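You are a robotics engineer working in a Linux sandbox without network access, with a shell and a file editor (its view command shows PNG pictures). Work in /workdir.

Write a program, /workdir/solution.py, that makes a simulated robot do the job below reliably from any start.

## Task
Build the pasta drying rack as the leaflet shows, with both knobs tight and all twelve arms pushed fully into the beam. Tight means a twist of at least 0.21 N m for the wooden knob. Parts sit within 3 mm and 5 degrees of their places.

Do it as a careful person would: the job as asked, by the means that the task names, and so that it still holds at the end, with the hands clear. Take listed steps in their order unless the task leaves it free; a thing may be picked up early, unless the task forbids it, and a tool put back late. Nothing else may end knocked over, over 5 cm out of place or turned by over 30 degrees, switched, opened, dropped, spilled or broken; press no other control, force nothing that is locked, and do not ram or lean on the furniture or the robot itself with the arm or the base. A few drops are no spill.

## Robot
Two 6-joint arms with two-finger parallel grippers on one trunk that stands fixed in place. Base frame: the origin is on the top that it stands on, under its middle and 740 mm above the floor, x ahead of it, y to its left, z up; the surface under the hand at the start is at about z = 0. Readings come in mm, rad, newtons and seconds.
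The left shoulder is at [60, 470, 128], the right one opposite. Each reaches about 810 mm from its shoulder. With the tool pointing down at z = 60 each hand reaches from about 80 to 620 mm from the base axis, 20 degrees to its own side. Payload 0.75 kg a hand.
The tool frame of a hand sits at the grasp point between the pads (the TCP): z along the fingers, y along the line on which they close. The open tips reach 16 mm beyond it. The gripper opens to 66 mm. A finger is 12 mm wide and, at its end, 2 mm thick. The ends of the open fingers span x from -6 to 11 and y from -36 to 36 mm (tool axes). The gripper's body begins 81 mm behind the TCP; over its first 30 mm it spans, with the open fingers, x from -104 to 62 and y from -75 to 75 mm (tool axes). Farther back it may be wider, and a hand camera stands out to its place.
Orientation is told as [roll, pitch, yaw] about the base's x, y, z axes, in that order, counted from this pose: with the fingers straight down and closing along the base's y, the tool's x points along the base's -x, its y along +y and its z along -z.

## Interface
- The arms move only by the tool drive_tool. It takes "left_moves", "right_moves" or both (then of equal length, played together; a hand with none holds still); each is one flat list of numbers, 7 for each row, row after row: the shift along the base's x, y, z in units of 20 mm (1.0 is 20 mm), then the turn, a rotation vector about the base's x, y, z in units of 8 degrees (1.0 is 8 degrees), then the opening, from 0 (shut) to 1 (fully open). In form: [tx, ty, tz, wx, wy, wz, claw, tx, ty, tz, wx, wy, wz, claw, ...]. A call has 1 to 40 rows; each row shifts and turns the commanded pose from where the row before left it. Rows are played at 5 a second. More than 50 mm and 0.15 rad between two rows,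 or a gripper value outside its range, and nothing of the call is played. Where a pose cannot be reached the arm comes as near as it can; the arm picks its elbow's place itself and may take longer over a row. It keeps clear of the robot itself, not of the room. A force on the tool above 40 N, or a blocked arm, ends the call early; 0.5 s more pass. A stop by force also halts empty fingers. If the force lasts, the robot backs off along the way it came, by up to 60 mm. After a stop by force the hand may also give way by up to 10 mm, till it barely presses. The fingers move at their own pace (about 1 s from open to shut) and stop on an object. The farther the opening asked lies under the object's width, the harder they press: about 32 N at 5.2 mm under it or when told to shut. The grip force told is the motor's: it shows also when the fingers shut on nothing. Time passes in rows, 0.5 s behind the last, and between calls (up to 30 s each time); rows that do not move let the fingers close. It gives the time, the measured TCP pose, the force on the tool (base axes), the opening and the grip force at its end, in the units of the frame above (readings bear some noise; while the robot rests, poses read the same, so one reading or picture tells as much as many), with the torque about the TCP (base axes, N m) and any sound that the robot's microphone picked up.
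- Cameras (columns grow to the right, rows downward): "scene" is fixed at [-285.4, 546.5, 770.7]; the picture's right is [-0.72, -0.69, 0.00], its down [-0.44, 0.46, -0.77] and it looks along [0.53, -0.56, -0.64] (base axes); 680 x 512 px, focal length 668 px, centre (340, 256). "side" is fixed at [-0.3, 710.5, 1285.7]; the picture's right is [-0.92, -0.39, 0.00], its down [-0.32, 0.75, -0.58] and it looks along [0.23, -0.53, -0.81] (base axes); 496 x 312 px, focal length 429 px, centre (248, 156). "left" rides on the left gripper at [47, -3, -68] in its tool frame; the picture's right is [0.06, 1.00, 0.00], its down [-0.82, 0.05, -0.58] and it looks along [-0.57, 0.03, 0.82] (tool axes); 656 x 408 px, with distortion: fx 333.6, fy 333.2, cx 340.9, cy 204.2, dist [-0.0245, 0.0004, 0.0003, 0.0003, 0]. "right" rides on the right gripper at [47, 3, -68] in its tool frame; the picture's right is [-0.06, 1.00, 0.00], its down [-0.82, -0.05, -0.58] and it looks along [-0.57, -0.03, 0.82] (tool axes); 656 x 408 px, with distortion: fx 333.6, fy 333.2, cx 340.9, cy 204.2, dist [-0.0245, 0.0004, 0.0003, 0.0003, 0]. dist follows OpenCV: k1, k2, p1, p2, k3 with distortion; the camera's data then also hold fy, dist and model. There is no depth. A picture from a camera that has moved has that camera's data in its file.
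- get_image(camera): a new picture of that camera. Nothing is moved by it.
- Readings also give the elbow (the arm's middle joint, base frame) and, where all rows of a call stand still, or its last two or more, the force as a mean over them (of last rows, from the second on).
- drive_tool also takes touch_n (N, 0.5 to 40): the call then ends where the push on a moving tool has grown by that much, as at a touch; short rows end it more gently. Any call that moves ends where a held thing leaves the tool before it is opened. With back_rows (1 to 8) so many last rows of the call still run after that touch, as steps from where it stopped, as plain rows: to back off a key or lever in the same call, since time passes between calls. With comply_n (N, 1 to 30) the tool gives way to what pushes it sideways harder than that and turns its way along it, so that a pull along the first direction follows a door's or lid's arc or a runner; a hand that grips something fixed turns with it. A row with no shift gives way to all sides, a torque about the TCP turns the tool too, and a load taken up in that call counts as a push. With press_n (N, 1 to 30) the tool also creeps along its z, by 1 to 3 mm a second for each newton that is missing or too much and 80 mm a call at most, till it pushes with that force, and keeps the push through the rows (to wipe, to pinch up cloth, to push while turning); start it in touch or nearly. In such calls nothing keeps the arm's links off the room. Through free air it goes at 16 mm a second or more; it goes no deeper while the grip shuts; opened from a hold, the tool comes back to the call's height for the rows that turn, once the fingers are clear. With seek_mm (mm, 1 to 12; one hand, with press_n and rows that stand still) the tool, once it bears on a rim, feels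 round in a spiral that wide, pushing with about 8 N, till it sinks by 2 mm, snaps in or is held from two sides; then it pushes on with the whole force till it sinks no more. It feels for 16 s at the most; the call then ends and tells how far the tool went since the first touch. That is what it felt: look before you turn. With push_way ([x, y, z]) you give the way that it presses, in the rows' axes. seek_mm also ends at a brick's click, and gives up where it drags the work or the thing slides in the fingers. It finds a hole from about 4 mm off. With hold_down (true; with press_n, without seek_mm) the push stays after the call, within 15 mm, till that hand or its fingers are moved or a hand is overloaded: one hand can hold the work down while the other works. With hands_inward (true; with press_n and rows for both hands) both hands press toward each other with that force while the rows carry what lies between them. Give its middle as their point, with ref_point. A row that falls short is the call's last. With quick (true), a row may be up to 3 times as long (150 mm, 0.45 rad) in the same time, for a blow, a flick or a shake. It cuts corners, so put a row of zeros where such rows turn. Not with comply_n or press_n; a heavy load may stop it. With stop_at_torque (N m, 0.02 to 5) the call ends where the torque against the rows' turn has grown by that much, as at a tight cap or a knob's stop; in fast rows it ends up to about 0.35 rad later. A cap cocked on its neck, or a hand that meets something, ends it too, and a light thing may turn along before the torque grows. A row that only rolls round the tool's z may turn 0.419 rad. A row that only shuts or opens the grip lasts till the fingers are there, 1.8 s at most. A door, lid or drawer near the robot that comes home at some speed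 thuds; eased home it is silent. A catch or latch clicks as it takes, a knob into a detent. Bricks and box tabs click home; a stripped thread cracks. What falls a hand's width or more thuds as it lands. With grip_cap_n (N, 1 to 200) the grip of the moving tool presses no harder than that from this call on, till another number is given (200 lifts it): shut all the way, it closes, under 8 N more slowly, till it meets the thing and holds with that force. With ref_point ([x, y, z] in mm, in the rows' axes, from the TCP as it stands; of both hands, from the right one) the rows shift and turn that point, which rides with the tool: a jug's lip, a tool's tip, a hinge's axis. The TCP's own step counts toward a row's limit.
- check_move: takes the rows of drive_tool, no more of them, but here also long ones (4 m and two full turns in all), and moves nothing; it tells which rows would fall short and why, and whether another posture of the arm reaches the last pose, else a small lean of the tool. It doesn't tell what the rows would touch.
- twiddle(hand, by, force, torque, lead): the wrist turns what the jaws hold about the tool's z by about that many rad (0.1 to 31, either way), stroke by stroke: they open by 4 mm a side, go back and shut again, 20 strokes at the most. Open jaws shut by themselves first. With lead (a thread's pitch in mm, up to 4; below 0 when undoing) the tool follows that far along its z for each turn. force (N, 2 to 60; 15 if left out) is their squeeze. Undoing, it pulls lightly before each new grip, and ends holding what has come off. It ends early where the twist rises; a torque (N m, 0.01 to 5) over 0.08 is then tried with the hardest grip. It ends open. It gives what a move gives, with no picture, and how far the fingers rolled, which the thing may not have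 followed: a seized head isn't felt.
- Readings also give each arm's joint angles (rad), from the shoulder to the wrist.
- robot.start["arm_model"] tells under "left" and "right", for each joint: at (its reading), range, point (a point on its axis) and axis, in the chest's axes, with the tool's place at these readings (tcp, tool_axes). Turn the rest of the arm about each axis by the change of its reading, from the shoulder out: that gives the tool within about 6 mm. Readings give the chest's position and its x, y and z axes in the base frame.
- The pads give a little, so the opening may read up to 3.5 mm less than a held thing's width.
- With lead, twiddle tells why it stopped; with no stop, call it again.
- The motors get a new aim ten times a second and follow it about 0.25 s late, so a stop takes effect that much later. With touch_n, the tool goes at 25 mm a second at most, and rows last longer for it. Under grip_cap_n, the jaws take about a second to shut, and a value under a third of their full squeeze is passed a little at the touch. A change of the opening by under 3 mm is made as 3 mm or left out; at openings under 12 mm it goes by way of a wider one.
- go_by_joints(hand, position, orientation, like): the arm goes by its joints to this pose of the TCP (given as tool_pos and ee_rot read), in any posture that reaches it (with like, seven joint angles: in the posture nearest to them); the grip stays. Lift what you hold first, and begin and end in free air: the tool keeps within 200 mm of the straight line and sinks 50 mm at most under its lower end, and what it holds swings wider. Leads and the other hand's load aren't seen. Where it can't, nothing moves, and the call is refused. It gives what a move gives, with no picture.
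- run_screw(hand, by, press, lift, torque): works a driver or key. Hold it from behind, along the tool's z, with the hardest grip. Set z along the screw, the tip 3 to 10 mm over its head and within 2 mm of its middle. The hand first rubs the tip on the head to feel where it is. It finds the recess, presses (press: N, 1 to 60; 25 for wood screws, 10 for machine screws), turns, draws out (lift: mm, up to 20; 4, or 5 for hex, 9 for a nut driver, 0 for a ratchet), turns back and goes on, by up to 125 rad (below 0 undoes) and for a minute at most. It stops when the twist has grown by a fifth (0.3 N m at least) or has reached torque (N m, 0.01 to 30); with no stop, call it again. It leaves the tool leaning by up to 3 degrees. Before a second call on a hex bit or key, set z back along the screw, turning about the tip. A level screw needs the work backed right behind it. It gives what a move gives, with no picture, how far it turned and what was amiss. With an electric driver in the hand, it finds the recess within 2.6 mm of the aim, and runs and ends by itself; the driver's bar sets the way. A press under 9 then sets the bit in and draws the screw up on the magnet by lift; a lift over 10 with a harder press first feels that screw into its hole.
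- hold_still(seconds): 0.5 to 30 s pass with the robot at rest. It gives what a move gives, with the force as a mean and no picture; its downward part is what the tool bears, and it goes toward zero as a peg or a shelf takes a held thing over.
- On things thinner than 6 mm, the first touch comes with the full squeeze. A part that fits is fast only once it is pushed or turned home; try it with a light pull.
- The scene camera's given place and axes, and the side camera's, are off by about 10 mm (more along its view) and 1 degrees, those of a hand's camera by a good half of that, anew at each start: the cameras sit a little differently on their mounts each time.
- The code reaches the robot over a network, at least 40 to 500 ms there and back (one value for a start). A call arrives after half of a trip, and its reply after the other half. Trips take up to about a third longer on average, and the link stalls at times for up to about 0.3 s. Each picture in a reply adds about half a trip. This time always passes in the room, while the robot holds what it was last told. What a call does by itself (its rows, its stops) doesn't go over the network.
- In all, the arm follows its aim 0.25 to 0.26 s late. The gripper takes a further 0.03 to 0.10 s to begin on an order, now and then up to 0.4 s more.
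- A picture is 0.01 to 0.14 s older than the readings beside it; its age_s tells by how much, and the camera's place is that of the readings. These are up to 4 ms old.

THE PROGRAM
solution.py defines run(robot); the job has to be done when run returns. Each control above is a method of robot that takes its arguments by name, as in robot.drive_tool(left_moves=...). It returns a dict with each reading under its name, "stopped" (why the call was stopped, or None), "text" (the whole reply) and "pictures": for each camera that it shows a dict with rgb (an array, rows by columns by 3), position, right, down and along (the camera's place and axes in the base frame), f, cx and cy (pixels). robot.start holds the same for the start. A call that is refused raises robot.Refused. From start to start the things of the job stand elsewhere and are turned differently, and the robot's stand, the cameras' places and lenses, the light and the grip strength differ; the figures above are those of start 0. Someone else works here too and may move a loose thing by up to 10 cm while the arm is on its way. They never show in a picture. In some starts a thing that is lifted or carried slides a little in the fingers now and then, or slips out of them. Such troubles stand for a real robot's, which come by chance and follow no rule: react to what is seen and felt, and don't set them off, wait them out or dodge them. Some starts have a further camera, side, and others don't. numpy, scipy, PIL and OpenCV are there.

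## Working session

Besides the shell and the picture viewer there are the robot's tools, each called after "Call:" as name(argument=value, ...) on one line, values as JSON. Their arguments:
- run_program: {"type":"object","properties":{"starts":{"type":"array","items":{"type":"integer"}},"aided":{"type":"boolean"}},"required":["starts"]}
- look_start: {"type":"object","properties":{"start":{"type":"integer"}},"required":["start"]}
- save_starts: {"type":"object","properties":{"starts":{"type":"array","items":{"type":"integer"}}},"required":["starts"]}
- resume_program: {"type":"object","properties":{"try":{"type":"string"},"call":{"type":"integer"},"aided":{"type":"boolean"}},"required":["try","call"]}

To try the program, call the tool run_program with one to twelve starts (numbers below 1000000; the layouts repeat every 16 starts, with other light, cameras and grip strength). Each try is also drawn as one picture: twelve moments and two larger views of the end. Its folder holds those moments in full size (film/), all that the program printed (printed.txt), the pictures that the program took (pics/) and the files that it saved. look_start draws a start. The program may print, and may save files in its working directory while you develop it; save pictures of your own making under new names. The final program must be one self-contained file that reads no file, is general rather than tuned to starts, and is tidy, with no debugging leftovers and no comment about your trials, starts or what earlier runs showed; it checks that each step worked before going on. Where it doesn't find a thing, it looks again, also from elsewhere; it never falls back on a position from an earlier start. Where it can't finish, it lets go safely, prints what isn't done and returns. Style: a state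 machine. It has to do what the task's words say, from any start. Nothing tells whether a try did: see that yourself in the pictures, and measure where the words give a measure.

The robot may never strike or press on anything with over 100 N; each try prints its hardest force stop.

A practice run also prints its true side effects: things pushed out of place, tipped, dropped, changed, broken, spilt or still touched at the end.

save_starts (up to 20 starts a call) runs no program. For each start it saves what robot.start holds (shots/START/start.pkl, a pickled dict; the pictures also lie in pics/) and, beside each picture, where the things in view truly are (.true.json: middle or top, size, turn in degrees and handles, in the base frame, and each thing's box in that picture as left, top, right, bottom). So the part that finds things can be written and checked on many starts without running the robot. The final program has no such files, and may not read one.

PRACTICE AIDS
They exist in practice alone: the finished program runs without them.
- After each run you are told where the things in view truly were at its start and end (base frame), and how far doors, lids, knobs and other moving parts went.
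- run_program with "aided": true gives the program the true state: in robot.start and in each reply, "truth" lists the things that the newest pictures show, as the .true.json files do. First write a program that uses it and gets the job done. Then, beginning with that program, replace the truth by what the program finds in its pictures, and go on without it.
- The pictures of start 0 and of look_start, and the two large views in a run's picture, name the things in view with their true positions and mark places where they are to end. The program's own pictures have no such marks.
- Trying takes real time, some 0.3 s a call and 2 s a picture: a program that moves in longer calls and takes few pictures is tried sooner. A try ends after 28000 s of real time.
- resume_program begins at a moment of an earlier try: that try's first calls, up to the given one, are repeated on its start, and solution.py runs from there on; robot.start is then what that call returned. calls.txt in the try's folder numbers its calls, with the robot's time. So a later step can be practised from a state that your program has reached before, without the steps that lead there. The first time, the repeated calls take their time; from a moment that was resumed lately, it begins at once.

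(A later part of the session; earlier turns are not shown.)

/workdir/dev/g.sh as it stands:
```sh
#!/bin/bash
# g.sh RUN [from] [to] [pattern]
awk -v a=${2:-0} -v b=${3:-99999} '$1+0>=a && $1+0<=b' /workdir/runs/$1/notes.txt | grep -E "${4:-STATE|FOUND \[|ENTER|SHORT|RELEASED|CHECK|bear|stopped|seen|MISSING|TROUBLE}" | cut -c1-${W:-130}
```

```bash
cd /workdir && cat src/j_plan.py src/i_motion.py
```

```text
from i_motion import *  # dev


# ---------------------------------------------------------------- choosing grasps and places

WIDTHS = {'foot': 30, 'post': 30, 'beam': 40, 'knob': 28, 'arm': 10}
SYMMETRIES = {'foot': [pose(rz(k * np.pi)) for k in range(2)],
              'post': [pose(rx(k * np.pi / 2)) for k in range(4)],
              'beam': [pose(rz(k * np.pi) @ rx(j * np.pi)) for k in range(2) for j in range(2)],
              'knob': [pose(rz(k * np.pi / 4)) for k in range(8)],
              'arm': [pose(rz(k * np.pi) @ rx(j * np.pi / 12)) for k in range(2) for j in range(24)]}
BACKS = {'foot': (0, 0, 15), 'post': (100, 0, 0), 'beam': (0, 0, 13), 'arm': (75, 0, 0)}   # where parts are pushed home
FINGER_SPOTS = np.array([3.5, 0, 16]), np.array([-4.3, 0, 8])   # between the fingers' tips, and between their backs
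WORK_PLACE = pose(rz(6 * DEG), (235, -85, 15))   # with its base here, both hands reach all of the rack
BEAM_Z = 228.0
STANDOFF = 70.0   # mm from which a hand looks at what it is about to take


class Seat:
    """A part's place in the rack: pose T in the axes of its holder, entered along `way` for `depth` mm."""

    def __init__(self, kind, holder, T, way, depth):
        self.kind, self.holder, self.T, self.way, self.depth = kind, holder, T, way, depth
        self.part, self.hand, self.tight, self.done = None, None, False, False
        self.troubles, self.mends = [], 0

    @property
    def rest(self):
        """How the part lies once it is let go. An arm droops by the play of its hole."""
        return self.T @ shift(-66) @ pose(ry(3.5 * DEG)) @ shift(66) if self.kind == 'arm' else self.T

    @property
    def face(self):
        """The middle of the face that enters, in the part's axes."""
        return shift(*ENTRIES[self.kind][0])


def seats():
    """The rack's seats in the order of the leaflet."""
    out = [Seat('foot', 'base', pose(rz(np.pi / 2), (x, 0, 0)), -EZ, 15) for x in (SLOT_X, -SLOT_X)]
    out += [Seat('post', 'base', pose(ry(-np.pi / 2), (x, 0, 115)), -EZ, TENON) for x in (POST_X, -POST_X)]
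    out += [Seat('beam', 'base', shift(z=BEAM_Z), -EZ, STUD)]
    out += [Seat('knob', 'beam', shift(x, 0, 24), -EZ, STUD - 26) for x in (POST_X, -POST_X)]
    out += [Seat('arm', 'beam', pose(rz(side * np.pi / 2), (x, side * 77, 0)), -side * EY, 18)
            for side in (1, -1) for x in ARM_XS]
    return out


class Plan:
    """Which hand takes which part, with its tool where in the part's axes, and where the part is to go."""

    def __init__(self, hand, part, grasp, goal, cost):
        self.hand, self.part, self.grasp, self.goal, self.cost = hand, part, grasp, goal, cost


# The arms are far less exact than the fits are tight. So a part is tilted till one corner or edge of it dips into
# the seat with room to spare, led sideways against the seat's wall, and only then set straight.
# For each kind: the middle of the face that enters, the corner that leads, the ways round that this can be done, and
# the steps: where that corner is (mm, z out of the seat), how the part is tilted (degrees), how it is pushed (N).
ENTRIES = {
    'foot': ((0, 0, 0), (15, 35, 0), (0, 180), [
        ((-4, 5, 17), (-5, 12, 0), (0, 0, 0)),
        ((-4, 5, 6), (-5, 12, 0), (0, 0, 0)),
        ((-4, -1.5, 6), (-5, 12, 0), (0, 0, 0)),
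        ((-4, -1.5, -2.5), (0, 12, 0), (0, 0, 0)),
        ((2.5, -1, -2.5), (0, 12, 0), (0.2, 0, 0)),
        ((3, -1, -2.5), (-1, 0, 0), (0.2, 0, -0.5)),
        ((1.5, 0, -3), (0, 0, 2), (0, 0, -1)),
        ((1, 0, -3), (0, 0, -2), (0, 0, -1)),
        ((0.5, 0, -5), (0, 0, 0), (0, 0, -3))]),
    'post': ((-100 - TENON, 0, 0), (10, 10, 0), (0, 90, 180, 270), [
        ((-4, -4, 9), (-12, 12, 0), (0, 0, 0)),
        ((-4, -4, -2.5), (-12, 12, 0), (0, 0, 0)),
        ((2.5, 2.5, -2.5), (-12, 12, 0), (0.15, 0.15, 0)),
        ((3, 3, -3), (0, 0, 0), (0.15, 0.15, -0.5)),
        ((1.5, 1.5, -4), (0, 0, 3), (0, 0, -1)),
        ((1, 1, -4), (0, 0, -3), (0, 0, -1)),
        ((0, 0, -6), (0, 0, 0), (0, 0, -2))]),
    'beam': ((0, 0, -13), (4, 0, 0), (90, 270), [
        ((2.5, 0, 9), (0, 20, 0), (0, 0, 0)),
        ((2.5, 0, -1.5), (0, 20, 0), (0, 0, -1)),
        ((0.5, 2, -1.5), (0, 20, 0), (0, 0, -1)),
        ((-1.5, -2, -2), (0, 20, 0), (-0.2, 0, -1)),
        ((-3, 0, -2), (0, 20, 0), (-0.3, 0, -1)),
        ((-3, 0, -3), (0, 0, 0), (-0.3, 0, -1)),
        ((0, 0, -6), (0, 0, 0), (0, 0, -2))]),
    'knob': ((0, 0, -11), (4, 0, 0), range(0, 360, 45), [
        ((2.5, 0, 9), (0, 15, 0), (0, 0, 0)),
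        ((2.5, 0, -1), (0, 15, 0), (0, 0, -1)),
        ((0.5, 1.5, -1), (0, 15, 0), (0, 0, -1)),
        ((-1.5, -1.5, -1.5), (0, 15, 0), (-0.2, 0, -1)),
        ((-2, 0, -1.5), (0, 15, 0), (-0.2, 0, -1)),
        ((-2, 0, -2), (0, 0, 0), (-0.2, 0, -1)),
        ((0, 0, -4), (0, 0, 0), (0, 0, -2))]),
    'arm': ((-75, 0, 0), (5, 0, 0), (90,), [
        ((-3, 0, 9), (0, 15, 0), (0, 0, 0)),
        ((-3, 0, -3), (0, 15, 0), (0, 0, -1)),
        ((-1, 1.5, -4), (0, 15, 0), (0, 0, -1)),
        ((1, -1.5, -4), (0, 15, 0), (0.2, 0, -1)),
        ((2, 0, -4), (0, 15, 0), (0.2, 0, -1)),
        ((2, 0, -5), (0, 0, 0), (0.2, 0, -1)),
        ((0, 0, -8), (0, 0, 0), (0, 0, -2))])}


class Entry:
    """One way round of leading a held part into its seat."""

    def __init__(self, room, plan, seat, turn):
        self.hand, self.part, self.goal, self.seat, self.depth = plan.hand, plan.part, plan.goal, seat, seat.depth
        self.holder, self.posts = room.all(seat.holder)[0], room.all('post')
        self.eyes, self.untouched = [self.hand], None
        face, corner, _, self.steps = ENTRIES[seat.kind]
        axes = frame(-seat.way, EY if seat.way[2] else -EZ) @ rz(turn * DEG)
        self.home = pose(axes, apply(seat.T, face)) @ shift(*corner)
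        self.corner = inv(plan.goal) @ self.home

    @property
    def mouth(self):
        """Where the leading corner enters the seat. The beam has to meet the studs, however the posts lean."""
        T = self.holder.world
        if self.part.kind == 'beam':
            near, far = sorted((apply(post.T, (100 + STUD, 0, 0)) for post in self.posts), key=lambda tip: tip[0])
            T = T @ pose(rz((far - near)[1] / (2 * POST_X)), (far + near) * [0.5, 0.5, 0])
        return T @ self.home @ shift(z=self.depth)

    @property
    def yielded(self):
        """How far the seat has given way since the part first touched it."""
        return max(-between(self.untouched, self.mouth)[2], 0)

    @property
    def point(self):
        """The leading corner in the tool's axes."""
        return (self.part.T @ self.corner)[:3, 3]

    @property
    def hover(self):
        """The tool's pose before the entry. An arm is held high, or the fingers would hide the beam."""
        return self.tool((-25, 0, 20) if self.part.kind == 'arm' else (0, 0, 30), self.steps[0][1])

    def tool(self, place, tilt=(0, 0, 0)):
        return self.mouth @ pose(rmat(np.multiply(tilt, DEG)), place) @ inv(self.part.T @ self.corner)

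    def push(self, force):
        return self.mouth[:3, :3] @ force

    def offset(self):
        """Where the leading corner is, from the mouth of the seat."""
        return between(self.mouth, self.part.world @ self.corner)


def grasp_at(point, axis, closing, lean, pad):
    """The tool pose that has the spot `pad` mm along its fingers at the point, and leans along the axis."""
    down = np.cross(axis, closing)
    down = -down * np.sign(down[2])
    return pose(frame(np.cos(lean * DEG) * down + np.sin(lean * DEG) * axis, closing), point) @ shift(-3, 0, -pad)


def grasps(kind, T):
    """The ways to take a part that lies at T: tool poses in the part's axes, and what speaks against each."""
    axis, centre, out = T[:3, 0], T[:3, 3], []
    if kind == 'knob':
        for turn in np.arange(12) * np.pi / 6:
            axis, closing = rz(turn)[:, :2].T
            out += [(grasp_at(centre + EZ, axis, closing, lean, 10) @ shift(3), abs(lean) / 30) for lean in (0, -25, 25, -45, 45)]
    elif kind == 'arm':
        for tip in (axis, -axis):
            closing, point = unit(np.cross(EZ, tip)), np.maximum(centre + 20 * tip, (-np.inf, -np.inf, 5))
            out += [(grasp_at(point, tip, closing, lean, 9 if point[2] > 13 else 13), abs(lean - 35) / 30) for lean in (20, 28, 35)]
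    else:
        closing = min(T[:3, 1], T[:3, 2], key=lambda v: abs(v[2]))
        point, pad = {'foot': (centre + 9 * EZ, 12), 'post': (centre, 8), 'beam': (centre, 9)}[kind]
        out += [(grasp_at(point, axis, side * closing, lean, pad), (lean / 40) ** 2)
                for side in (1, -1) for lean in range(-50, 51, 10)]
    return inv(T) @ np.array([tool for tool, _ in out]), np.array([cost for _, cost in out])


class Planner:
    """Weighs what the hands can reach. An arm that is idle is taken to make way."""

    def __init__(self, room):
        self.room = room

    def rack_is_handy(self):
        trip = between(self.room.base.world, WORK_PLACE)
        return norm(trip[:2]) < 20 and abs(trip[5]) < 7 * DEG

    def holder(self, seat):
        """The pose that a seat's holder has, or will have when the seat's turn comes."""
        part = self.room.all(seat.holder)[0]
        if seat.holder == 'beam' and part.seat is None:
            return WORK_PLACE @ shift(z=BEAM_Z)
        return WORK_PLACE if seat.kind == 'beam' and not self.rack_is_handy() else part.world

    def strain(self, hand, tools, aways, solids, gap):
        """The cost of working at each tool pose and of coming from the pose beside it; infinite where that can't be."""
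        q, away = hand.posture(tools), hand.posture(aways)
        free = np.minimum(leeway(q), leeway(away))
        cost = np.where((free > 0) & (np.abs(q - away).max(1) < 0.9), 0.04 / (np.abs(free) + 0.05), np.inf)
        able = np.isfinite(cost)
        if able.any():
            centres, radii = hand.balls(q[able], gap)
            room = np.minimum(solids.distance(centres, radii), solids.distance(*hand.balls(away[able], gap)) - 4)
            room[(centres[..., 2] - radii).min(1) < 0] = -1
            cost[able] += np.where(room > 0, 6 / (np.abs(room) + 3), np.inf)
        return cost

    def taking(self, hand, part, T, choices):
        """The cost of each grasp of a part at T."""
        solids = self.room.obstacles([part], table=False)
        return self.strain(hand, T @ choices, T @ choices @ shift(z=-STANDOFF), solids, WIDTHS[part.kind] + 18)

    def fitting(self, hand, part, seat, choices):
        """For each grasp, the cost of bringing the part to the seat, and which way round it then sits."""
        holder, turns = self.holder(seat), np.array(SYMMETRIES[part.kind])
        tools = ((holder @ seat.T @ turns)[None] @ choices[:, None]).reshape(-1, 4, 4)
        aways = shift(*(holder[:3, :3] @ seat.way * -(seat.depth + (8 if part.kind == 'knob' else 30)))) @ tools
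        down = -tools[:, 2, 2]
        if part.kind == 'post':
            cost = np.where(down > -0.05, 3 * np.abs(down - 0.45) + 0.8 * (tools[:, 2, 0] < 0), np.inf)
        elif part.kind == 'knob':
            cost = np.where(down > 0.995, 0.0, np.inf)
        elif part.kind == 'arm':
            forward = tools[:, :3, 2] @ (holder[:3, :3] @ seat.way)
            cost = np.where((forward > 0) & (down > 0.45), 2 * tools[:, 2, 1] ** 2, np.inf)
        else:
            cost = np.where(down > 0.5, 0.0, np.inf)
        able = np.isfinite(cost)
        if able.any():
            solids = self.room.obstacles([part, self.room.all(seat.holder)[0]], table=False)
            cost[able] += self.strain(hand, tools[able], aways[able], solids, WIDTHS[part.kind] + 8)
        cost = cost.reshape(len(choices), -1)
        return cost.min(1), seat.T @ turns[cost.argmin(1)]

    def direct(self, part, T, seat):
        """The best plan that takes a part from T to its seat with one hand, if there is any."""
        choices, own = grasps(part.kind, T)
        best = Plan(None, part, None, None, np.inf)
        for hand in self.room.hands:
            cost = own + self.taking(hand, part, T, choices)
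            able = np.nonzero(np.isfinite(cost))[0]
            if len(able):
                more, goals = self.fitting(hand, part, seat, choices[able])
                k = np.argmin(cost[able] + more)
                if cost[able[k]] + more[k] < best.cost:
                    best = Plan(hand, part, choices[able[k]], goals[k], cost[able[k]] + more[k])
        return best

    def entries(self, plan, seat):
        """The ways round in which the hand can lead its load into the seat, the easiest first."""
        holder = self.room.all(seat.holder)[0]
        solids, ranked = self.room.obstacles([plan.part, holder], table=False), []
        for turn in ENTRIES[seat.kind][2]:
            entry = Entry(self.room, plan, seat, turn)
            tools = np.array([entry.tool(*entry.steps[0][:2]), entry.tool((0, 0, 3))])
            ranked.append((self.strain(plan.hand, tools, np.array([entry.hover] * 2), solids, plan.hand.gap).sum(), turn, entry))
        return [entry for cost, _, entry in sorted(ranked) if np.isfinite(cost)]

    def poking(self, seat):
        """The best plan that pushes a part on in its seat: with the fingertips from above, or an arm with their backs."""
        T = self.holder(seat) @ seat.rest
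        point = apply(T, BACKS[seat.kind])
        if seat.kind == 'arm':
            turns = [frame(-EZ, np.cross(T[:3, 0], EZ)) @ ry(-lean * DEG) for lean in (21, 16, 26)]
        else:
            turns = [rz(heading(self.room.base.world) + k * np.pi / 2) @ ry(np.pi + lean * DEG)
                     for lean in (0, 15, -15, 30, -30) for k in range(4)]
        tools = np.array([pose(R, point) @ shift(*-FINGER_SPOTS[seat.kind == 'arm']) for R in turns])
        solids, plans = self.room.obstacles([seat.part, self.room.all(seat.holder)[0]], table=False), []
        for hand in self.room.hands:
            cost = (self.strain(hand, tools, shift(z=60) @ tools, solids, 14) + 0.03 * np.arange(len(tools))
                    + travel(hand.posture(tools), hand.q) / 400)
            plans.append(Plan(hand, seat.part, inv(T) @ tools[cost.argmin()], seat.T, cost.min()))
        return min(plans, key=lambda plan: plan.cost)

    def dragging(self, goal):
        """The best plan that slides the rack, held low by a post, to a pose of its base."""
        base, plans = self.room.base, []
        for post in self.room.all('post'):
            choices = np.array([inv(post.T) @ shift(post.T[0, 3], 0, 48) @ pose(frame(rz(turn) @ ry(slope * DEG)[:, 0], -rz(turn)[:, 1]))
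                                @ shift(-3, 0, -4) for turn in np.arange(4) * np.pi / 2 for slope in (15, 25, 35)])
            solids = self.room.obstacles([post], table=False)
            for hand in self.room.hands:
                tools = [T @ post.T @ choices for T in (base.world, goal)]
                cost = (self.strain(hand, tools[0], tools[0] @ shift(z=-STANDOFF), solids, 48)
                        + self.strain(hand, tools[1], tools[1] @ shift(z=-STANDOFF), self.room.fixtures(), OPEN)
                        + travel(*map(hand.posture, tools)) / 200)
                plans.append(Plan(hand, post, choices[cost.argmin()], goal, cost.min()))
        return min(plans, key=lambda plan: plan.cost)

    def spots(self, part, keep_free):
        """Poses at which a part could be laid down, the roomiest and handiest first."""
        T, solids = RESTS['arm'][1] if part.kind == 'arm' else part.world, self.room.obstacles([part], table=False)
        for shape, where in keep_free:
            solids.part(shape, where)
        for where in self.room.trays:
            solids.box((-55, -25, -19), (55, 25, 0), where)
        grid = np.mgrid[60:500:20, -440:240:20, 0:360:360 if part.kind == 'knob' else 30].reshape(3, -1).T
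        spots = np.array([pose(rz(turn * DEG) @ T[:3, :3], (x, y, T[2, 3])) for x, y, turn in grid])
        balls = part.shape.balls()
        centres = balls[:, :3] @ np.swapaxes(spots[:, :3, :3], 1, 2) + spots[:, None, :3, 3]
        room = np.minimum(solids.distance(centres, balls[:, 3]), centres[..., 0].min(1) - 10)
        cost = 30 / np.maximum(room, 1) + norm(grid[:, :2] - (220, -60), axis=1) / 300
        order = np.argsort(cost)
        return spots[order][room[order] > 14]

    def aside(self, part, seat, keep_free):
        """The best plan that lays a part down out of the way, from where it can be brought to the seat."""
        choices, own = grasps(part.kind, part.world)
        spots, plans = self.spots(part, keep_free), [Plan(None, part, None, None, np.inf)]
        for hand in self.room.hands:
            cost = own + self.taking(hand, part, part.world, choices)
            able = np.argsort(cost)[:min(8, np.isfinite(cost).sum())]
            reached = spots[(leeway(hand.posture(spots[:, None] @ choices[able])) > 0.03).any(1)] if len(able) else []
            for rank in np.unique(np.geomspace(1, len(reached), 40).astype(int)) - 1 if len(reached) else ():
                both = cost[able] + self.taking(hand, part, reached[rank], choices[able])
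                if np.isfinite(both.min()):
                    total = both.min() + self.direct(part, reached[rank], seat).cost + 0.05 * np.log(1 + rank)
                    plans.append(Plan(hand, part, choices[able[both.argmin()]], reached[rank], total))
        return min(plans, key=lambda plan: plan.cost)
from h_sight import *  # dev


# ---------------------------------------------------------------- moving and looking

BEST_RAY = unit([0, -0.2, 1])   # where in its picture a hand camera sees past the fingers best


def frame(z, y):
    """The orientation with this z axis and a y axis near the given one."""
    z = unit(z)
    x = unit(np.cross(y, z))
    return np.array([x, np.cross(z, x), z]).T


class Body:
    """The robot's controls, kept in step with what is known of the room."""

    def __init__(self, robot):
        self.robot, self.room = robot, Room(robot.start)
        self.belief = self.room.belief

    def call(self, control, **arguments):
        try:
            reply = getattr(self.robot, control)(**arguments)
        except self.robot.Refused as refusal:
            raise Trouble(f'{control} was refused: {refusal}')
        for hand in self.room.hands:
            hand.read(reply)
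        return reply

    def drive(self, rows):
        """Plays the rows of one hand, or equally many of both."""
        for first in range(0, max(map(len, rows.values())), 40):
            reply = self.call('drive_tool', **{f'{hand.name}_moves': sum(rows[hand][first:first + 40], []) for hand in rows})
            if reply['stopped']:
                for hand in rows:
                    hand.forget_aim()
                raise Trouble(reply['stopped'])

    def steer(self, aims, speed):
        """Leads one hand, or both in step, through their aims."""
        least = max(len(hand.rows(aims[hand], speed, 3)) for hand in aims) if len(aims) > 1 else 0
        self.drive({hand: hand.rows(aims[hand], speed, least) for hand in aims})

    def move(self, hand, path, speed=1.0, force=None, point=(0, 0, 0)):
        before = hand.q
        self.steer({hand: hand.aims(path, force, point)}, speed)
        if force is None:
            note('  residual', hand.name, (hand.aim - hand.q - sag(hand.q) - hand.way * play(hand.q)) / DEG, hand.way, hand.q)  # dev
            hand.learn_aim(before)

    def ease(self, *hands, force=(0, 0, 0)):
        self.steer({hand: hand.easing(force) for hand in hands}, 0.25)

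    def go(self, hand, goal):
        """Takes the arm to a posture, round all obstacles."""
        self.move(hand, self.room.route(hand, goal))

    def glide(self, hand, T, speed=0.4):
        """Takes the tool straight to a pose."""
        path = hand.line(hand.tool.world, T)
        if np.abs(np.diff(np.vstack([hand.q, path]), axis=0)).max() > 1:
            raise Trouble(f'the {hand.name} wrist cannot follow')
        self.move(hand, path[1:], speed)

    def press(self, hand, T, force=(0, 0, 0), point=(0, 0, 0), speed=0.12):
        """Steers the tool to a pose while it may be in touch with something, to bear on that with the force."""
        self.move(hand, hand.line(hand.pose_at(hand.course), T)[1:], speed, force, point)

    def settle(self, hand, T, tolerance=1.0, point=(0, 0, 0), tries=5):
        """Corrects the tool's pose till a point that rides with it is within the tolerance. Gives what is left."""
        for left in range(tries, -1, -1):
            miss = between(hand.tool.world @ shift(*point), T @ shift(*point))
            error = max(norm(miss[:3]), 60 * norm(miss[3:]))
            note('settle', hand, miss, T)  # dev
            if error < tolerance or not left:
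                return error
            self.move(hand, [hand.posture(T)], 0.3)

    def roll(self, hand, angle, pace=0.4):
        """Turns the wrist alone."""
        count = int(abs(angle) / pace) + 1
        turn = fk(hand.aim)[:3, 2] * angle / count
        hand.aim, hand.course = (q + angle * np.eye(6)[5] for q in (hand.aim, hand.course))
        self.drive({hand: [hand.row(turn=turn)] * count})

    def grip(self, hand, opening):
        hand.opening = opening
        self.drive({hand: [hand.row()]})

    def photograph(self, name):
        return Sight(self.room, name, self.robot.get_image(camera=name)['pictures'][name])

    def face(self, hand, point, distance, **options):
        """Points the hand's camera at a point, if it can."""
        posture = self.vantage(hand, point, distance, **options)
        if posture is not None:
            self.go(hand, posture)
        return posture is not None

    def vantage(self, hand, point, distance, way=-EZ, unlike=None, beside=()):
        """A free posture from which the hand's camera sees the point, looking about along `way`.

        The wrist is turned `unlike` it is in that posture, and the other arm has room for the postures `beside`."""
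        rng = np.random.default_rng(1)
        ways = np.array([unit(way + rng.normal(0, scatter, 3)) for scatter in np.linspace(0, 0.6, 900)])
        ranges = distance * (1 + 0.7 * rng.uniform(size=len(ways)) ** 3)
        mount = inv(hand.camera.T @ pose(frame(BEST_RAY, EY)))
        q = hand.posture(np.array([pose(frame(d, rng.normal(size=3)), point - r * d) for d, r in zip(ways, ranges)]) @ mount)
        able = leeway(q) > 0.05
        q, ways, ranges = q[able], ways[able], ranges[able]
        cost = travel(q, hand.q) / 2500 + 1.5 * norm(ways - unit(way), axis=1) ** 2 + ranges / distance
        if unlike is not None:
            cost += np.maximum(0, 1.2 - np.abs(q - unlike)[:, 5])
        solids = self.room.obstacles([hand.load]).arm(self.room.other(hand), beside)
        cost += 1.5 * (solids.distance(point - np.linspace(40, ranges, 30).T[..., None] * ways[:, None], 8.0) < 0)
        good = solids.distance(*hand.balls(q, OPEN)) > MARGIN + 10
        return q[good][np.argmin(cost[good])] if good.any() else None
```

```bash
cd /workdir && cat src/g_room.py src/h_sight.py
```

```text
from f_hand import *  # dev
from scipy.sparse.csgraph import dijkstra


# ---------------------------------------------------------------- the room, and ways through it

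COUNTS = {'base': 1, 'beam': 1, 'post': 2, 'foot': 2, 'arm': 12, 'knob': 2}
MARGIN = 20.0   # mm to keep from everything on a free move


class Part(Node):
    """A thing on the table. Once it is fitted, `seat` tells where."""

    def __init__(self, kind, T, parent):
        super().__init__(T, parent)
        self.kind, self.seat = kind, None

    @property
    def shape(self):
        return SHAPES[self.kind]

    def balls(self, T):
        balls = self.shape.balls()
        return np.column_stack([apply(T, balls[:, :3]), balls[:, 3]])


class Solids:
    """Rounded boxes and balls to keep clear of."""

    def __init__(self):
        self.items, self.balls = [], np.zeros((0, 4))

    def arm(self, hand, postures=()):
        centres, radii = hand.balls(np.array([hand.q, *postures]), hand.gap)
        self.balls = np.column_stack([centres.reshape(-1, 3), np.tile(radii, len(centres))])
        return self

    def box(self, low, high, T=np.eye(4), radius=0.0):
        self.items.append((inv(T @ shift(*np.add(low, high) / 2)), np.subtract(high, low) / 2, radius))

    def rod(self, a, b, radius):
        axis = unit(np.subtract(b, a))
        across = unit(np.cross(axis, [0.6, 0.5, 0.62]))
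        self.box((0, 0, 0), (norm(np.subtract(b, a)), 0, 0), pose(np.array([axis, across, np.cross(axis, across)]).T, a), radius)

    def part(self, shape, T):
        for low, high in shape.boxes:
            self.box(low, high, T)
        for a, b, radius in shape.rods:
            inset = min(radius, norm(b - a) / 2 - 1) * unit(b - a)
            self.rod(*apply(T, [a + inset, b - inset]), 1.1 * radius)

    def distance(self, centres, radii):
        """The least distance of the balls from the solids, for each set of centres."""
        least = np.full(centres.shape[:-1], 500.0)
        for back, half, radius in self.items:
            out = np.abs(centres @ back[:3, :3].T + back[:3, 3]) - half
            least = np.minimum(least, np.sqrt((np.maximum(out, 0) ** 2).sum(-1)) + np.minimum(out.max(-1), 0) - radius)
        if len(self.balls):
            others, sizes = self.balls[:, :3], self.balls[:, 3]
            squares = (centres ** 2).sum(-1)[..., None] + (others ** 2).sum(-1) - 2 * centres @ others.T
            least = np.minimum(least, (np.sqrt(np.maximum(squares, 0)) - sizes).min(-1))
        return (least - radii).min(-1)


class Room:
    """Everything that has been found, and what that leaves free for the arms."""

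    def __init__(self, start):
        self.belief = Belief()
        self.hands = [Hand(name, self.belief, start) for name in ('left', 'right')]
        self.cameras = {hand.name: hand.camera for hand in self.hands}
        self.cameras['scene'] = self.belief.add(Node(View(start['pictures']['scene']).given), spread((8, 8, 16), 0.9))
        self.parts, self.leaflet, self.trays = [], None, []
        self.hints, self.glimpses = [], []   # kinds and places: to look at yet, and where a part showed in part
        self.back_wall, self.right_wall, self.left_bound = 800.0, -760.0, 345.0

    def other(self, hand):
        return self.hands[hand is self.hands[0]]

    def all(self, kind):
        return [part for part in self.parts if part.kind == kind]

    def missing(self, kind):
        return COUNTS[kind] - len(self.all(kind))

    def forget(self, part):
        """The part is no longer where it was, and is to be looked for round there."""
        self.parts.remove(part)
        self.hints += [(part.kind, part.place[:2] + off) for off in ((0, 90), (0, -90), (0, 0), (0, 0))]

    def glimpse(self, kind, place):
        if sum(norm(place - before) < 40 for _, before in self.glimpses) < 3:
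            self.glimpses.append((kind, place))
            self.hints.append((kind, place))

    @property
    def base(self):
        return self.all('base')[0]

    def fixtures(self):
        """Walls, the robot's own stands, the leaflet and the neighbouring work place."""
        solids = Solids()
        solids.box((self.back_wall, -2000, -100), (2000, 2000, 2000))
        solids.box((-2000, -2000, -100), (2000, self.right_wall, 2000))
        for x, y, z in ((200, self.left_bound, 40), (200, 500, 150), (470, 440, 270)):
            solids.box((x, y, -100), (2000, 2000, z))
        solids.rod((0, 0, 0), (0, 0, 50), 52)
        solids.rod((0, 0, 50), (-180, 0, 585), 32)
        for hand in self.hands:
            x, y, _ = hand.stand.place
            solids.rod((x, y, 0), (x, y, 70), 75)
            solids.box((x - 200, y - 85, -20), (x + 85, y + 85, 0), radius=22)
        if self.leaflet is not None:
            solids.box((0, -212, 0), (6, 212, 302), self.leaflet.world @ pose(ry(30 * DEG)))
            solids.box((0, -212, 0), (190, 212, 4), self.leaflet.world)
        return solids

    def obstacles(self, skip=(), table=True, fixtures=True):
        solids = self.fixtures() if fixtures else Solids()
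        if table:
            solids.box((-2000, -2000, -500), (2000, 2000, 0))
        for part in self.parts:
            if part not in skip:
                solids.part(part.shape, part.world)
        return solids

    def route(self, hand, goal):
        """Postures that lead freely to the goal: the shortest way over a random road map, checked as needed."""
        solids = self.obstacles([hand.load]).arm(self.other(hand))
        extra = () if hand.load is None else hand.load.balls(hand.load.T)
        gap, ends = max(hand.gap, hand.opening), np.array([hand.q, goal])
        at_ends = solids.distance(*hand.balls(ends, gap, extra))

        def free(q):
            needed = np.minimum((at_ends - 2 + 0.12 * travel(q[:, None], ends)).min(1), MARGIN)
            return solids.distance(*hand.balls(q, gap, extra)) >= needed

        def passable(a, b):
            q = np.linspace(a, b, int(travel(a, b) / 14) + 2)
            return free(q[::5]).all() and free(q).all()

        if passable(*ends):
            return [goal]
        rng = np.random.default_rng(0)
        for count, scatter in ((120, 0.25), (300, 0.6)):
            raised = hand.posture(np.array([shift(z=z) @ T for T in hand.pose_at(ends) for z in (40, 90, 160, 240)]))
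            drawn = ends[0] + rng.uniform(-0.1, 1.1, (count, 1)) * (ends[1] - ends[0]) + rng.normal(0, scatter, (count, 6))
            drawn[:, 1] -= rng.uniform(0, 0.6, count)
            stops = np.clip(np.concatenate([raised, drawn]), LOW, HIGH)
            stops = np.concatenate([ends, stops[free(stops)]])
            lengths, checked = travel(stops[:, None], stops) + 30, set()
            for _ in range(150):
                total, before = dijkstra(lengths, indices=1, return_predecessors=True)
                if not np.isfinite(total[0]):
                    break
                way = [0]
                while way[-1] != 1:
                    way.append(before[way[-1]])
                for a, b in zip(way, way[1:]):
                    if (a, b) not in checked and not passable(stops[a], stops[b]):
                        lengths[a, b] = lengths[b, a] = np.inf
                        break
                    checked.add((a, b))
                else:
                    return list(stops[way[1:]])
        raise Trouble(f'no free way for the {hand.name} arm')
from g_room import *  # dev


# ---------------------------------------------------------------- finding and following parts in pictures

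SIZES = {'base': (270, 70, 30), 'beam': (270, 40, 26), 'post': (215, 30, 30), 'foot': (160, 30, 30),
         'arm': (150, 10, 24), 'knob': (25, 25, 22)}
DARK_KINDS = ('foot', 'beam')
RESTS = {'base': [shift(z=15)],
         'beam': [shift(z=13), pose(rx(np.pi / 2), (0, 0, 20))],
         'post': [shift(8, 0, 15), pose(rz(np.pi), (-8, 0, 15))],
         'foot': [pose(rx(k * np.pi / 2), (0, 0, 15)) for k in range(4)],
         'arm': [shift(z=19), shift(z=5)],
         'knob': [shift(z=11)]}
FINGER_MASK = np.array([(8.7, 0, 15.9), (8.7, 1.8, 15.9), (18, 22.5, -30.4), (18, 70, -30.4), (-23.5, 70, -44.4),
                        (-23.5, 6.1, -44.4), (-1.5, 0, 15.9)])
PROPPED = spread((0, 0, 7), (0, 5, 0))   # how a stray arm may lie, on or against something
FIT_NOISE = spread(0.15, 0.08)
CELL = 2.5   # mm, of the maps that show the table from above


def flat(T, mm, degrees):
    """The covariance, in its own axes, of a thing at T that may have slid and turned on the table."""
    return turned(spread((mm, mm, 0.01), (0.001, 0.001, degrees)), T[:3, :3])


class Sight(View):
    """A picture together with what is known of the room."""

    def __init__(self, room, name, picture):
        super().__init__(picture)
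        self.room, self.belief, self.camera = room, room.belief, room.cameras[name]
        self.name = name  # dev
        self.tones = None
        mask = np.zeros((self.h, self.w), np.uint8)
        back = inv(self.camera.world)
        balls = [(np.linspace((0, 0, 20), (-180, 0, 585), 30), np.r_[50, 45, 40, np.full(27, 30)])]
        for hand in room.hands:
            if hand.camera is self.camera:
                for side in (-1, 1):
                    corners = apply(inv(self.camera.T), (FINGER_MASK + (0, hand.gap / 2, 0)) * (1, side, 1))
                    cv2.fillPoly(mask, [np.round(self.project(corners)).astype(np.int32)], 1)
            else:
                (centres,), radii = hand.balls(hand.q[None], hand.gap)
                balls.append((centres, radii))
        for centres, radii in balls:
            for centre, radius in zip(apply(back, centres), radii):
                if centre[2] > radius:
                    across = unit(np.cross(centre, EX))
                    rim = [centre + 1.05 * radius * rmat(a * unit(centre)) @ across for a in np.arange(10) * np.pi / 5]
                    cv2.fillConvexPoly(mask, np.round(self.project(np.array(rim))).astype(np.int32), 1)
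        self.hidden = cv2.dilate(mask, np.ones((7, 7))) > 0

    # -- following what is known

    def screens(self, shape, T, part=None):
        """The other parts that may hide some of a shape at T."""
        camera = self.camera.world
        points = apply(T, outline_points(shape, inv(T)[:3, 3], self.f, 10.0)[0])
        backs = [(other.shape, inv(other.world) @ camera) for other in self.room.parts if other is not part]
        return [(other, back) for other, back in backs if blocked(other, back[:3, 3], apply(back, points), -6).any()]

    def share(self, shape, T, part=None):
        """How many points of the shape's outline show, and what share of all that is."""
        eye = inv(T)[:3, 3]
        whole = np.count_nonzero(~blocked(shape, eye, outline_points(shape, eye, self.f)[0]))
        count = Outline(self, shape, T).count and Outline(self, shape, T, self.screens(shape, T, part)).count
        return count, count / max(whole, 1)

    def follow(self, part, doubt=None):
        """Takes in where a known part shows. True if it is there, False if not, None if the picture can't tell.

        `doubt` is a node and a covariance: how that node may have moved since it was last seen."""
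        T, J = self.belief.relative(self.camera, part)
        count, share = self.share(part.shape, T, part)
        if count < 12 or (count < 24 and share < 0.5):
            return None
        covariance, screens = J @ self.belief.P @ J.T + 4 * FIT_NOISE, self.screens(part.shape, T, part)
        noise = self.noise(part.kind, T)
        fit = match(self, part.shape, T, covariance, screens)
        steady = fit.support > 0.6 and self.belief.surprise(self.camera, part, fit, noise) < 30
        wider = None  # dev
        if doubt is not None and (share > 0.25 or doubt[0].parent is not None):
            node, moved = doubt
            wider = match(self, part.shape, T, covariance + J[:, node.index] @ moved @ J[:, node.index].T, screens)
            if wider.support > 0.7 and (not steady or (wider.score > fit.score + 0.03
                                                       and self.belief.surprise(self.camera, part, wider, noise) > 25)):
                self.belief.loosen(node, moved)
                fit, steady = wider, True
        note('follow', self, part, fit, T, steady, fit is not None and doubt is not None and fit is wider)  # dev
        if steady:
            self.belief.measure(self.camera, part, fit, noise)
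        return steady or (False if share > 0.3 and fit.support <= 0.6 else None)

    def noise(self, kind, T):
        """The errors that all edges of a fitted shape share."""
        ray = T[:3, :3].T @ T[:3, 3]
        blur = 0.3 * norm(ray) / self.f
        covariance, scale = FIT_NOISE + spread(blur, 0), (0.2 + blur) / SIZES.get(kind, [40])[0]
        if kind == 'leaflet':
            covariance = spread(3, 2)
        covariance[:3, :3] += np.outer(ray, ray) * scale ** 2
        return covariance

    def follow_all(self, parts):
        """Follows the parts, those that show best first."""
        back = inv(self.camera.world)
        ranked = sorted(parts, key=lambda part: -Outline(self, part.shape, back @ part.world).count)
        return {part: self.follow(part) for part in ranked}

    def follow_fingers(self, hand):
        """Takes in where the fingers show to their own camera."""
        hidden, self.hidden = self.hidden, np.zeros_like(self.hidden)
        T, covariance = self.belief.predict(hand.camera, hand.tool)
        fit = match(self, finger_shape(hand.gap), T, covariance + FIT_NOISE)
        self.hidden, self.maps = hidden, {}
        note('fingers', self, hand, fit, T)  # dev
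        if fit.support > 0.7:
            self.belief.measure(hand.camera, hand.tool, fit, spread(0.3, 0.2))

    # -- finding what is not known

    def from_above(self, image, x, y, z):
        """The image's values at points of the room, and whether each of them shows."""
        points = apply(inv(self.camera.world), np.stack(np.broadcast_arrays(x, y, z), -1))
        pixels = self.project(points).astype(np.float32)
        shown = self.shows(pixels.reshape(-1, 2), 1).reshape(pixels.shape[:-1]) & (points[..., 2] > 30)
        return cv2.remap(image, pixels, None, cv2.INTER_LINEAR), shown

    def tone(self):
        """Each pixel's lightness, warmth and yellowness, compared with the table's."""
        if self.tones is None:
            colours = cv2.GaussianBlur(self.smooth, (0, 0), 0.8) + 1
            samples, shown = self.from_above(colours, *np.mgrid[0:620:6, -600:330:6], 0)
            samples = samples[shown] if shown.sum() > 50 else colours[~self.hidden]
            redness = samples[:, 0] / samples[:, 1]
            relative = colours / np.median(samples[redness > 0.88 * np.percentile(redness, 70)], 0)
            light = relative.mean(2)
            self.tones = np.log(light), relative @ [1, 0, -1] / (light + 0.15), relative @ [-0.62, 1, -0.38] / (light + 0.15)
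        return self.tones

    def likeness(self, kind):
        """How much each pixel looks like the wood of this kind of part, from 0 to 1."""
        light, warmth, yellow = self.tone()
        if kind in DARK_KINDS:
            image = np.clip(-yellow / 0.045, -0.3, 1.2)
        else:
            image = (np.clip(yellow / 0.025, -0.5, 1.2) + np.clip(light / 0.45, -0.2, 1)) / 2
        return np.where((warmth > -0.3) & (np.abs(yellow) < 0.2), image, 0).astype(np.float32)

    def silhouette(self, shape, T):
        mask = np.zeros((self.h, self.w), np.uint8)
        points = apply(T, outline_points(shape, inv(T)[:3, 3], self.f)[0])
        points = points[points[:, 2] > 30]
        if len(points) > 2:
            cv2.fillConvexPoly(mask, cv2.convexHull(np.round(self.project(points)).astype(np.int32)), 1)
        return mask

    def unexplained(self, kind):
        """The likeness of all that is not a known thing."""
        image, back = self.likeness(kind), inv(self.camera.world)
        for part in self.room.parts + [self.room.leaflet] * (self.room.leaflet is not None):
            image[cv2.dilate(self.silhouette(part.shape, back @ part.world), np.ones((3, 3))) > 0] = 0
        return image

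    def filled(self, kind, T, image):
        """The share of a part at T that has the colour it should."""
        pixels = self.project(apply(T, SHAPES[kind].balls()[:, :3]))
        u, v = np.round(pixels[self.shows(pixels)]).astype(int).T
        return float((cv2.blur(image, (3, 3))[v, u] > 0.25).mean()) if len(u) else 0.0

    def stands_out(self, kind, T, image):
        """Whether a part at T is as light and warm as its wood, and little round it has its colour too."""
        light, warmth, _ = self.tone()
        inside, warm = self.silhouette(SHAPES[kind], T), warmth > (-0.2 if kind in DARK_KINDS else -0.04)
        ring = (cv2.dilate(inside, np.ones((11, 11))) > cv2.dilate(inside, np.ones((7, 7)))) & ~self.hidden
        inside = (inside > 0) & ~self.hidden
        spill = (cv2.blur(image * warm, (3, 3))[ring] > 0.55 * np.median(image[inside])).mean()
        lighter = np.median(light[inside]) - np.median(light[ring])
        self.stats = 'warm %.2f spill %.2f lighter %.2f' % (warm[inside].mean(), spill, lighter)  # dev
        return warm[inside].mean() > 0.5 and spill < (0.1 if kind == 'knob' else 0.25) and (kind in DARK_KINDS or lighter > 0)

    def find_walls(self):
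        """The table ends where its redness does, a little short of the walls."""
        redness = np.log((self.smooth[..., 0] + 4) / (self.smooth[..., 1] + 4))
        behind = 620 if self.room.leaflet is None else self.room.leaflet.place[0] + 100
        for wall, (x, y) in (('back_wall', np.mgrid[behind:950:2, -600:400:6]),
                             ('right_wall', np.mgrid[-540:-880:-2, 100:640:4][::-1])):
            values, shown = self.from_above(redness, x, y, 0)
            values = cv2.blur(values, (1, 7))
            drop = (np.clip(values[:-8] - values[8:], -0.15, 0.15) * (shown[:-8] & shown[8:])).mean(1)
            if drop.max() > 0.008:
                setattr(self.room, wall, float((x if wall == 'back_wall' else y)[min(np.argmax(drop) + 9, len(x) - 1), 0]))

    def find_leaflet(self):
        """The white sheet that leans behind the kit."""
        light, warmth, _ = self.tone()
        white = ((light > 0.3) & (warmth < -0.28)).astype(np.float32)
        x, y = (v.reshape(-1, 1) for v in np.mgrid[350:750:8, -500:250:8])
        across, up = (v.ravel() for v in np.meshgrid([-235, -195, -100, 0, 100, 195, 235], [-0.1, 0.04, 0.3, 0.6, 0.95, 1.1]))
        inside = (np.abs(across) < 210) & (up > 0) & (up < 1)
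        values, shown = self.from_above(white, x + 148.5 * up, y + across, 257 * up + 0 * x)
        votes = ((values - 0.5) * shown) @ np.where(inside, 1.0, -1.0)
        best = np.argmax(votes)
        T = shift(x[best, 0], y[best, 0])
        fit = self.try_pose('leaflet', T, flat(T, 12, 3))
        if fit.support > 0.55:
            self.room.leaflet = self.enter('leaflet', fit, T)

    def candidates(self, kind, image, most):
        """Poses on the table at which a patch of the part's size and tone shows."""
        room, (length, width, height) = self.room, SIZES[kind]
        x, y = np.mgrid[-40:room.back_wall + 20:CELL, room.right_wall - 30:room.left_bound + 60:CELL]
        values, shown = self.from_above(image, x, y, height - 6)
        values, middle = values * shown, np.array([x.mean(), y.mean()])
        size = int(np.hypot(*values.shape))
        inner = [int(v / CELL / 2) * 2 + 1 for v in (width, length)]
        outer = [v + 8 for v in inner]
        found = []
        for angle in np.arange(-np.pi / 2, np.pi / 2, np.pi if kind == 'knob' else 5 * DEG):
            R = rz(angle)[:2, :2]
            warp = np.column_stack([R[::-1, ::-1], ((np.array(values.shape) - 1) / 2 - R @ [size / 2, size / 2])[::-1]])
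            chart = cv2.warpAffine(values, warp, (size, size), flags=cv2.INTER_LINEAR | cv2.WARP_INVERSE_MAP)
            score = (cv2.blur(chart, inner) - cv2.blur(chart, outer)) / (1 - np.prod(inner) / np.prod(outer))
            body, aside = cv2.blur(chart, inner), inner[0] + 2
            score = np.minimum(score, 1.5 * (body - np.maximum(np.roll(body, aside, 1), np.roll(body, -aside, 1))))
            for i, j in zip(*np.nonzero((score > 0.25) & (score == cv2.dilate(score, np.ones((9, 9)))))):
                found.append((score[i, j], pose(rz(angle), (*(middle + R @ [i - size / 2, j - size / 2] * CELL), 0))))
        kept = []
        for _, T in sorted(found, key=lambda each: -each[0]):
            if len(kept) < most and all((np.abs(between(K, T)[:2]) > (0.6 * length, width + 8)).any() for K in kept):
                kept.append(T)
        return kept

    def try_pose(self, kind, T, freedom):
        """Fits a part that shows near where it would if it rested at T."""
        camera, doubt = self.belief.predict(None, self.camera)
        seen = inv(camera) @ T
        tilt = np.sqrt(np.trace(doubt[3:, 3:]) / 3)
        ray = seen[:3, :3].T @ seen[:3, 3]
        covariance = freedom + spread(0.2, tilt / DEG)
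        covariance[:3, :3] += np.outer(ray, ray) * tilt ** 2
        return match(self, SHAPES[kind], seen, covariance, self.screens(SHAPES[kind], seen))

    def enter(self, kind, fit, rest, freedom=0.0):
        """Makes a newly found part known. But for the given freedom, it lies as high and as level as the pose `rest`."""
        covariance = flat(rest, 60, 0.1 if kind == 'knob' else 20) + spread(0.15, 0.05) + freedom
        part = self.belief.add(Part(kind, rest, None), covariance)
        self.belief.measure(self.camera, part, fit, self.noise(kind, fit.T))
        return part

    def discover(self, kinds, tumbled=False):
        """Looks for the parts of these kinds that are not known yet."""
        for kind in filter(self.room.missing, kinds):
            image, freedom = self.unexplained(kind), PROPPED * (tumbled and kind == 'arm')
            for T in self.candidates(kind, image, self.room.missing(kind) + 3):
                rests = [T @ rest for rest in (RESTS[kind] if tumbled or kind == 'post' else RESTS[kind][:1])]
                fit, rest = max(((self.try_pose(kind, rest, flat(rest, 5, 2.5) + freedom), rest) for rest in rests),
                                key=lambda each: each[0].score)
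                note('candidate', self, kind, fit, rest, image)  # dev
                if not self.convincing(kind, fit, image):
                    continue
                share = self.share(SHAPES[kind], fit.T)[1]
                if share > 0.85 and self.room.missing(kind):
                    self.room.parts.append(self.enter(kind, fit, rest, freedom))
                elif share > 0.4:
                    self.room.glimpse(kind, rest[:2, 3])

    def convincing(self, kind, fit, image):
        """Whether a fit has the edges and the colour of a part, where nothing else is."""
        centres = apply(self.camera.world @ fit.T, SHAPES[kind].balls()[:, :3])
        self.stats = ''  # dev
        return (fit.support > 0.8 and self.filled(kind, fit.T, image) > 0.8 and self.stands_out(kind, fit.T, image)
                and self.room.obstacles(table=False, fixtures=False).distance(centres, 0.0) > 0)
```

```bash
cd /workdir && for s in 16 17 18 19 20 21 22 25 27; do echo "== $s"; W=150 dev/g.sh 038_start$s 0 9999 "TROUBLE|heard"; done
```

```text
== 16
210 TROUBLE no free way for the right arm
362 drive_tool {'right_moves': 14} t669.5 p[271.0, -71.4, 292.4] F[-1.2, -1.9, -0.5] M[-0.2, 0.11, 0.01] gap44.2 heard: thud
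367 TROUBLE the fingers did not close on the knob
384 TROUBLE the knob is not in its seat
404 TROUBLE the knob is not where it should be
422 TROUBLE the knob is not where it was
431 TROUBLE the knob is not where it was
440 TROUBLE the knob is not where it was
456 TROUBLE the knob is not where it was
464 TROUBLE the knob is not where it was
== 17
775 TROUBLE no hand can take the arm
778 TROUBLE a part is nowhere to be seen: arm
928 TROUBLE no hand can push the arm home
933 TROUBLE no hand can push the arm home
939 TROUBLE no hand can push the arm home
945 TROUBLE the arm does not go home
950 TROUBLE no hand can push the arm home
955 TROUBLE no hand can push the arm home
961 TROUBLE no hand can push the arm home
967 TROUBLE the arm does not go home
== 18
206 TROUBLE no free way for the right arm
956 TROUBLE a part is nowhere to be seen: arm
1083 TROUBLE stopped in row 15 (right hand): the held thing left the tool; the commanded pose is now the measured one
== 19
176 TROUBLE the foot does not go in
483 TROUBLE the fingers did not close on the knob
489 TROUBLE stopped in row 7 (right hand): the arm was blocked (upper arm on something outside); the commanded pose is now the measured one
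505 TROUBLE stopped in row 4 (right hand): the held thing left the tool; the commanded pose is now the measured one
== 20
176 TROUBLE no free way for the right arm
== 21
422 TROUBLE a part is nowhere to be seen: knob
484 TROUBLE the fingers did not close on the knob
531 TROUBLE the fingers did not close on the knob
1171 TROUBLE a part is nowhere to be seen: arm
1240 TROUBLE stopped in row 15 (left hand): the held thing left the tool; the commanded pose is now the measured one
1329 TROUBLE the arm does not go home
1364 TROUBLE the arm does not go home
1397 TROUBLE the arm does not go home
1468 TROUBLE the arm does not go home
== 22
80 TROUBLE the post is not where it was
198 TROUBLE no free way for the right arm
1159 TROUBLE no hand can push the arm home
1190 TROUBLE no hand can push the arm home
1196 TROUBLE no hand can push the arm home
== 25
168 TROUBLE the post is not where it should be
172 drive_tool {'right_moves': 15} t319.2 p[387.0, -277.7, 245.7] F[-7.0, -1.0, -1.6] M[-0.16, 0.15, 0.25] gap66.0 heard: thud
1029 TROUBLE the arm is not where it was
1044 TROUBLE a part is nowhere to be seen: arm
1108 TROUBLE stopped in row 1 (right hand): the force on the tool passed its limit at 48 N (the readings are from after the stop); the commanded pose 
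1122 TROUBLE stopped in row 1 (right hand): the force on the tool passed its limit at 50 N (the readings are from after the stop); the commanded pose 
== 27
218 TROUBLE no free way for the right arm
274 TROUBLE stopped in row 4 (right hand): the force on the tool passed its limit at 40 N (the readings are from after the stop); the commanded pose i
298 TROUBLE stopped in row 4 (right hand): the force on the tool passed its limit at 40 N (the readings are from after the stop); the commanded pose i
324 TROUBLE stopped in row 4 (right hand): the force on the tool passed its limit at 42 N (the readings are from after the stop); the commanded pose i
352 TROUBLE stopped in row 4 (right hand): the force on the tool passed its limit at 40 N (the readings are from after the stop); the commanded pose i
536 TROUBLE no hand can take the knob
542 TROUBLE no hand can take the knob
545 TROUBLE no hand can take the knob
548 TROUBLE no hand can take the knob
551 TROUBLE no hand can take the knob
554 TROUBLE no hand can take the knob
557 TROUBLE no hand can take the knob
560 TROUBLE no hand can take the knob
```

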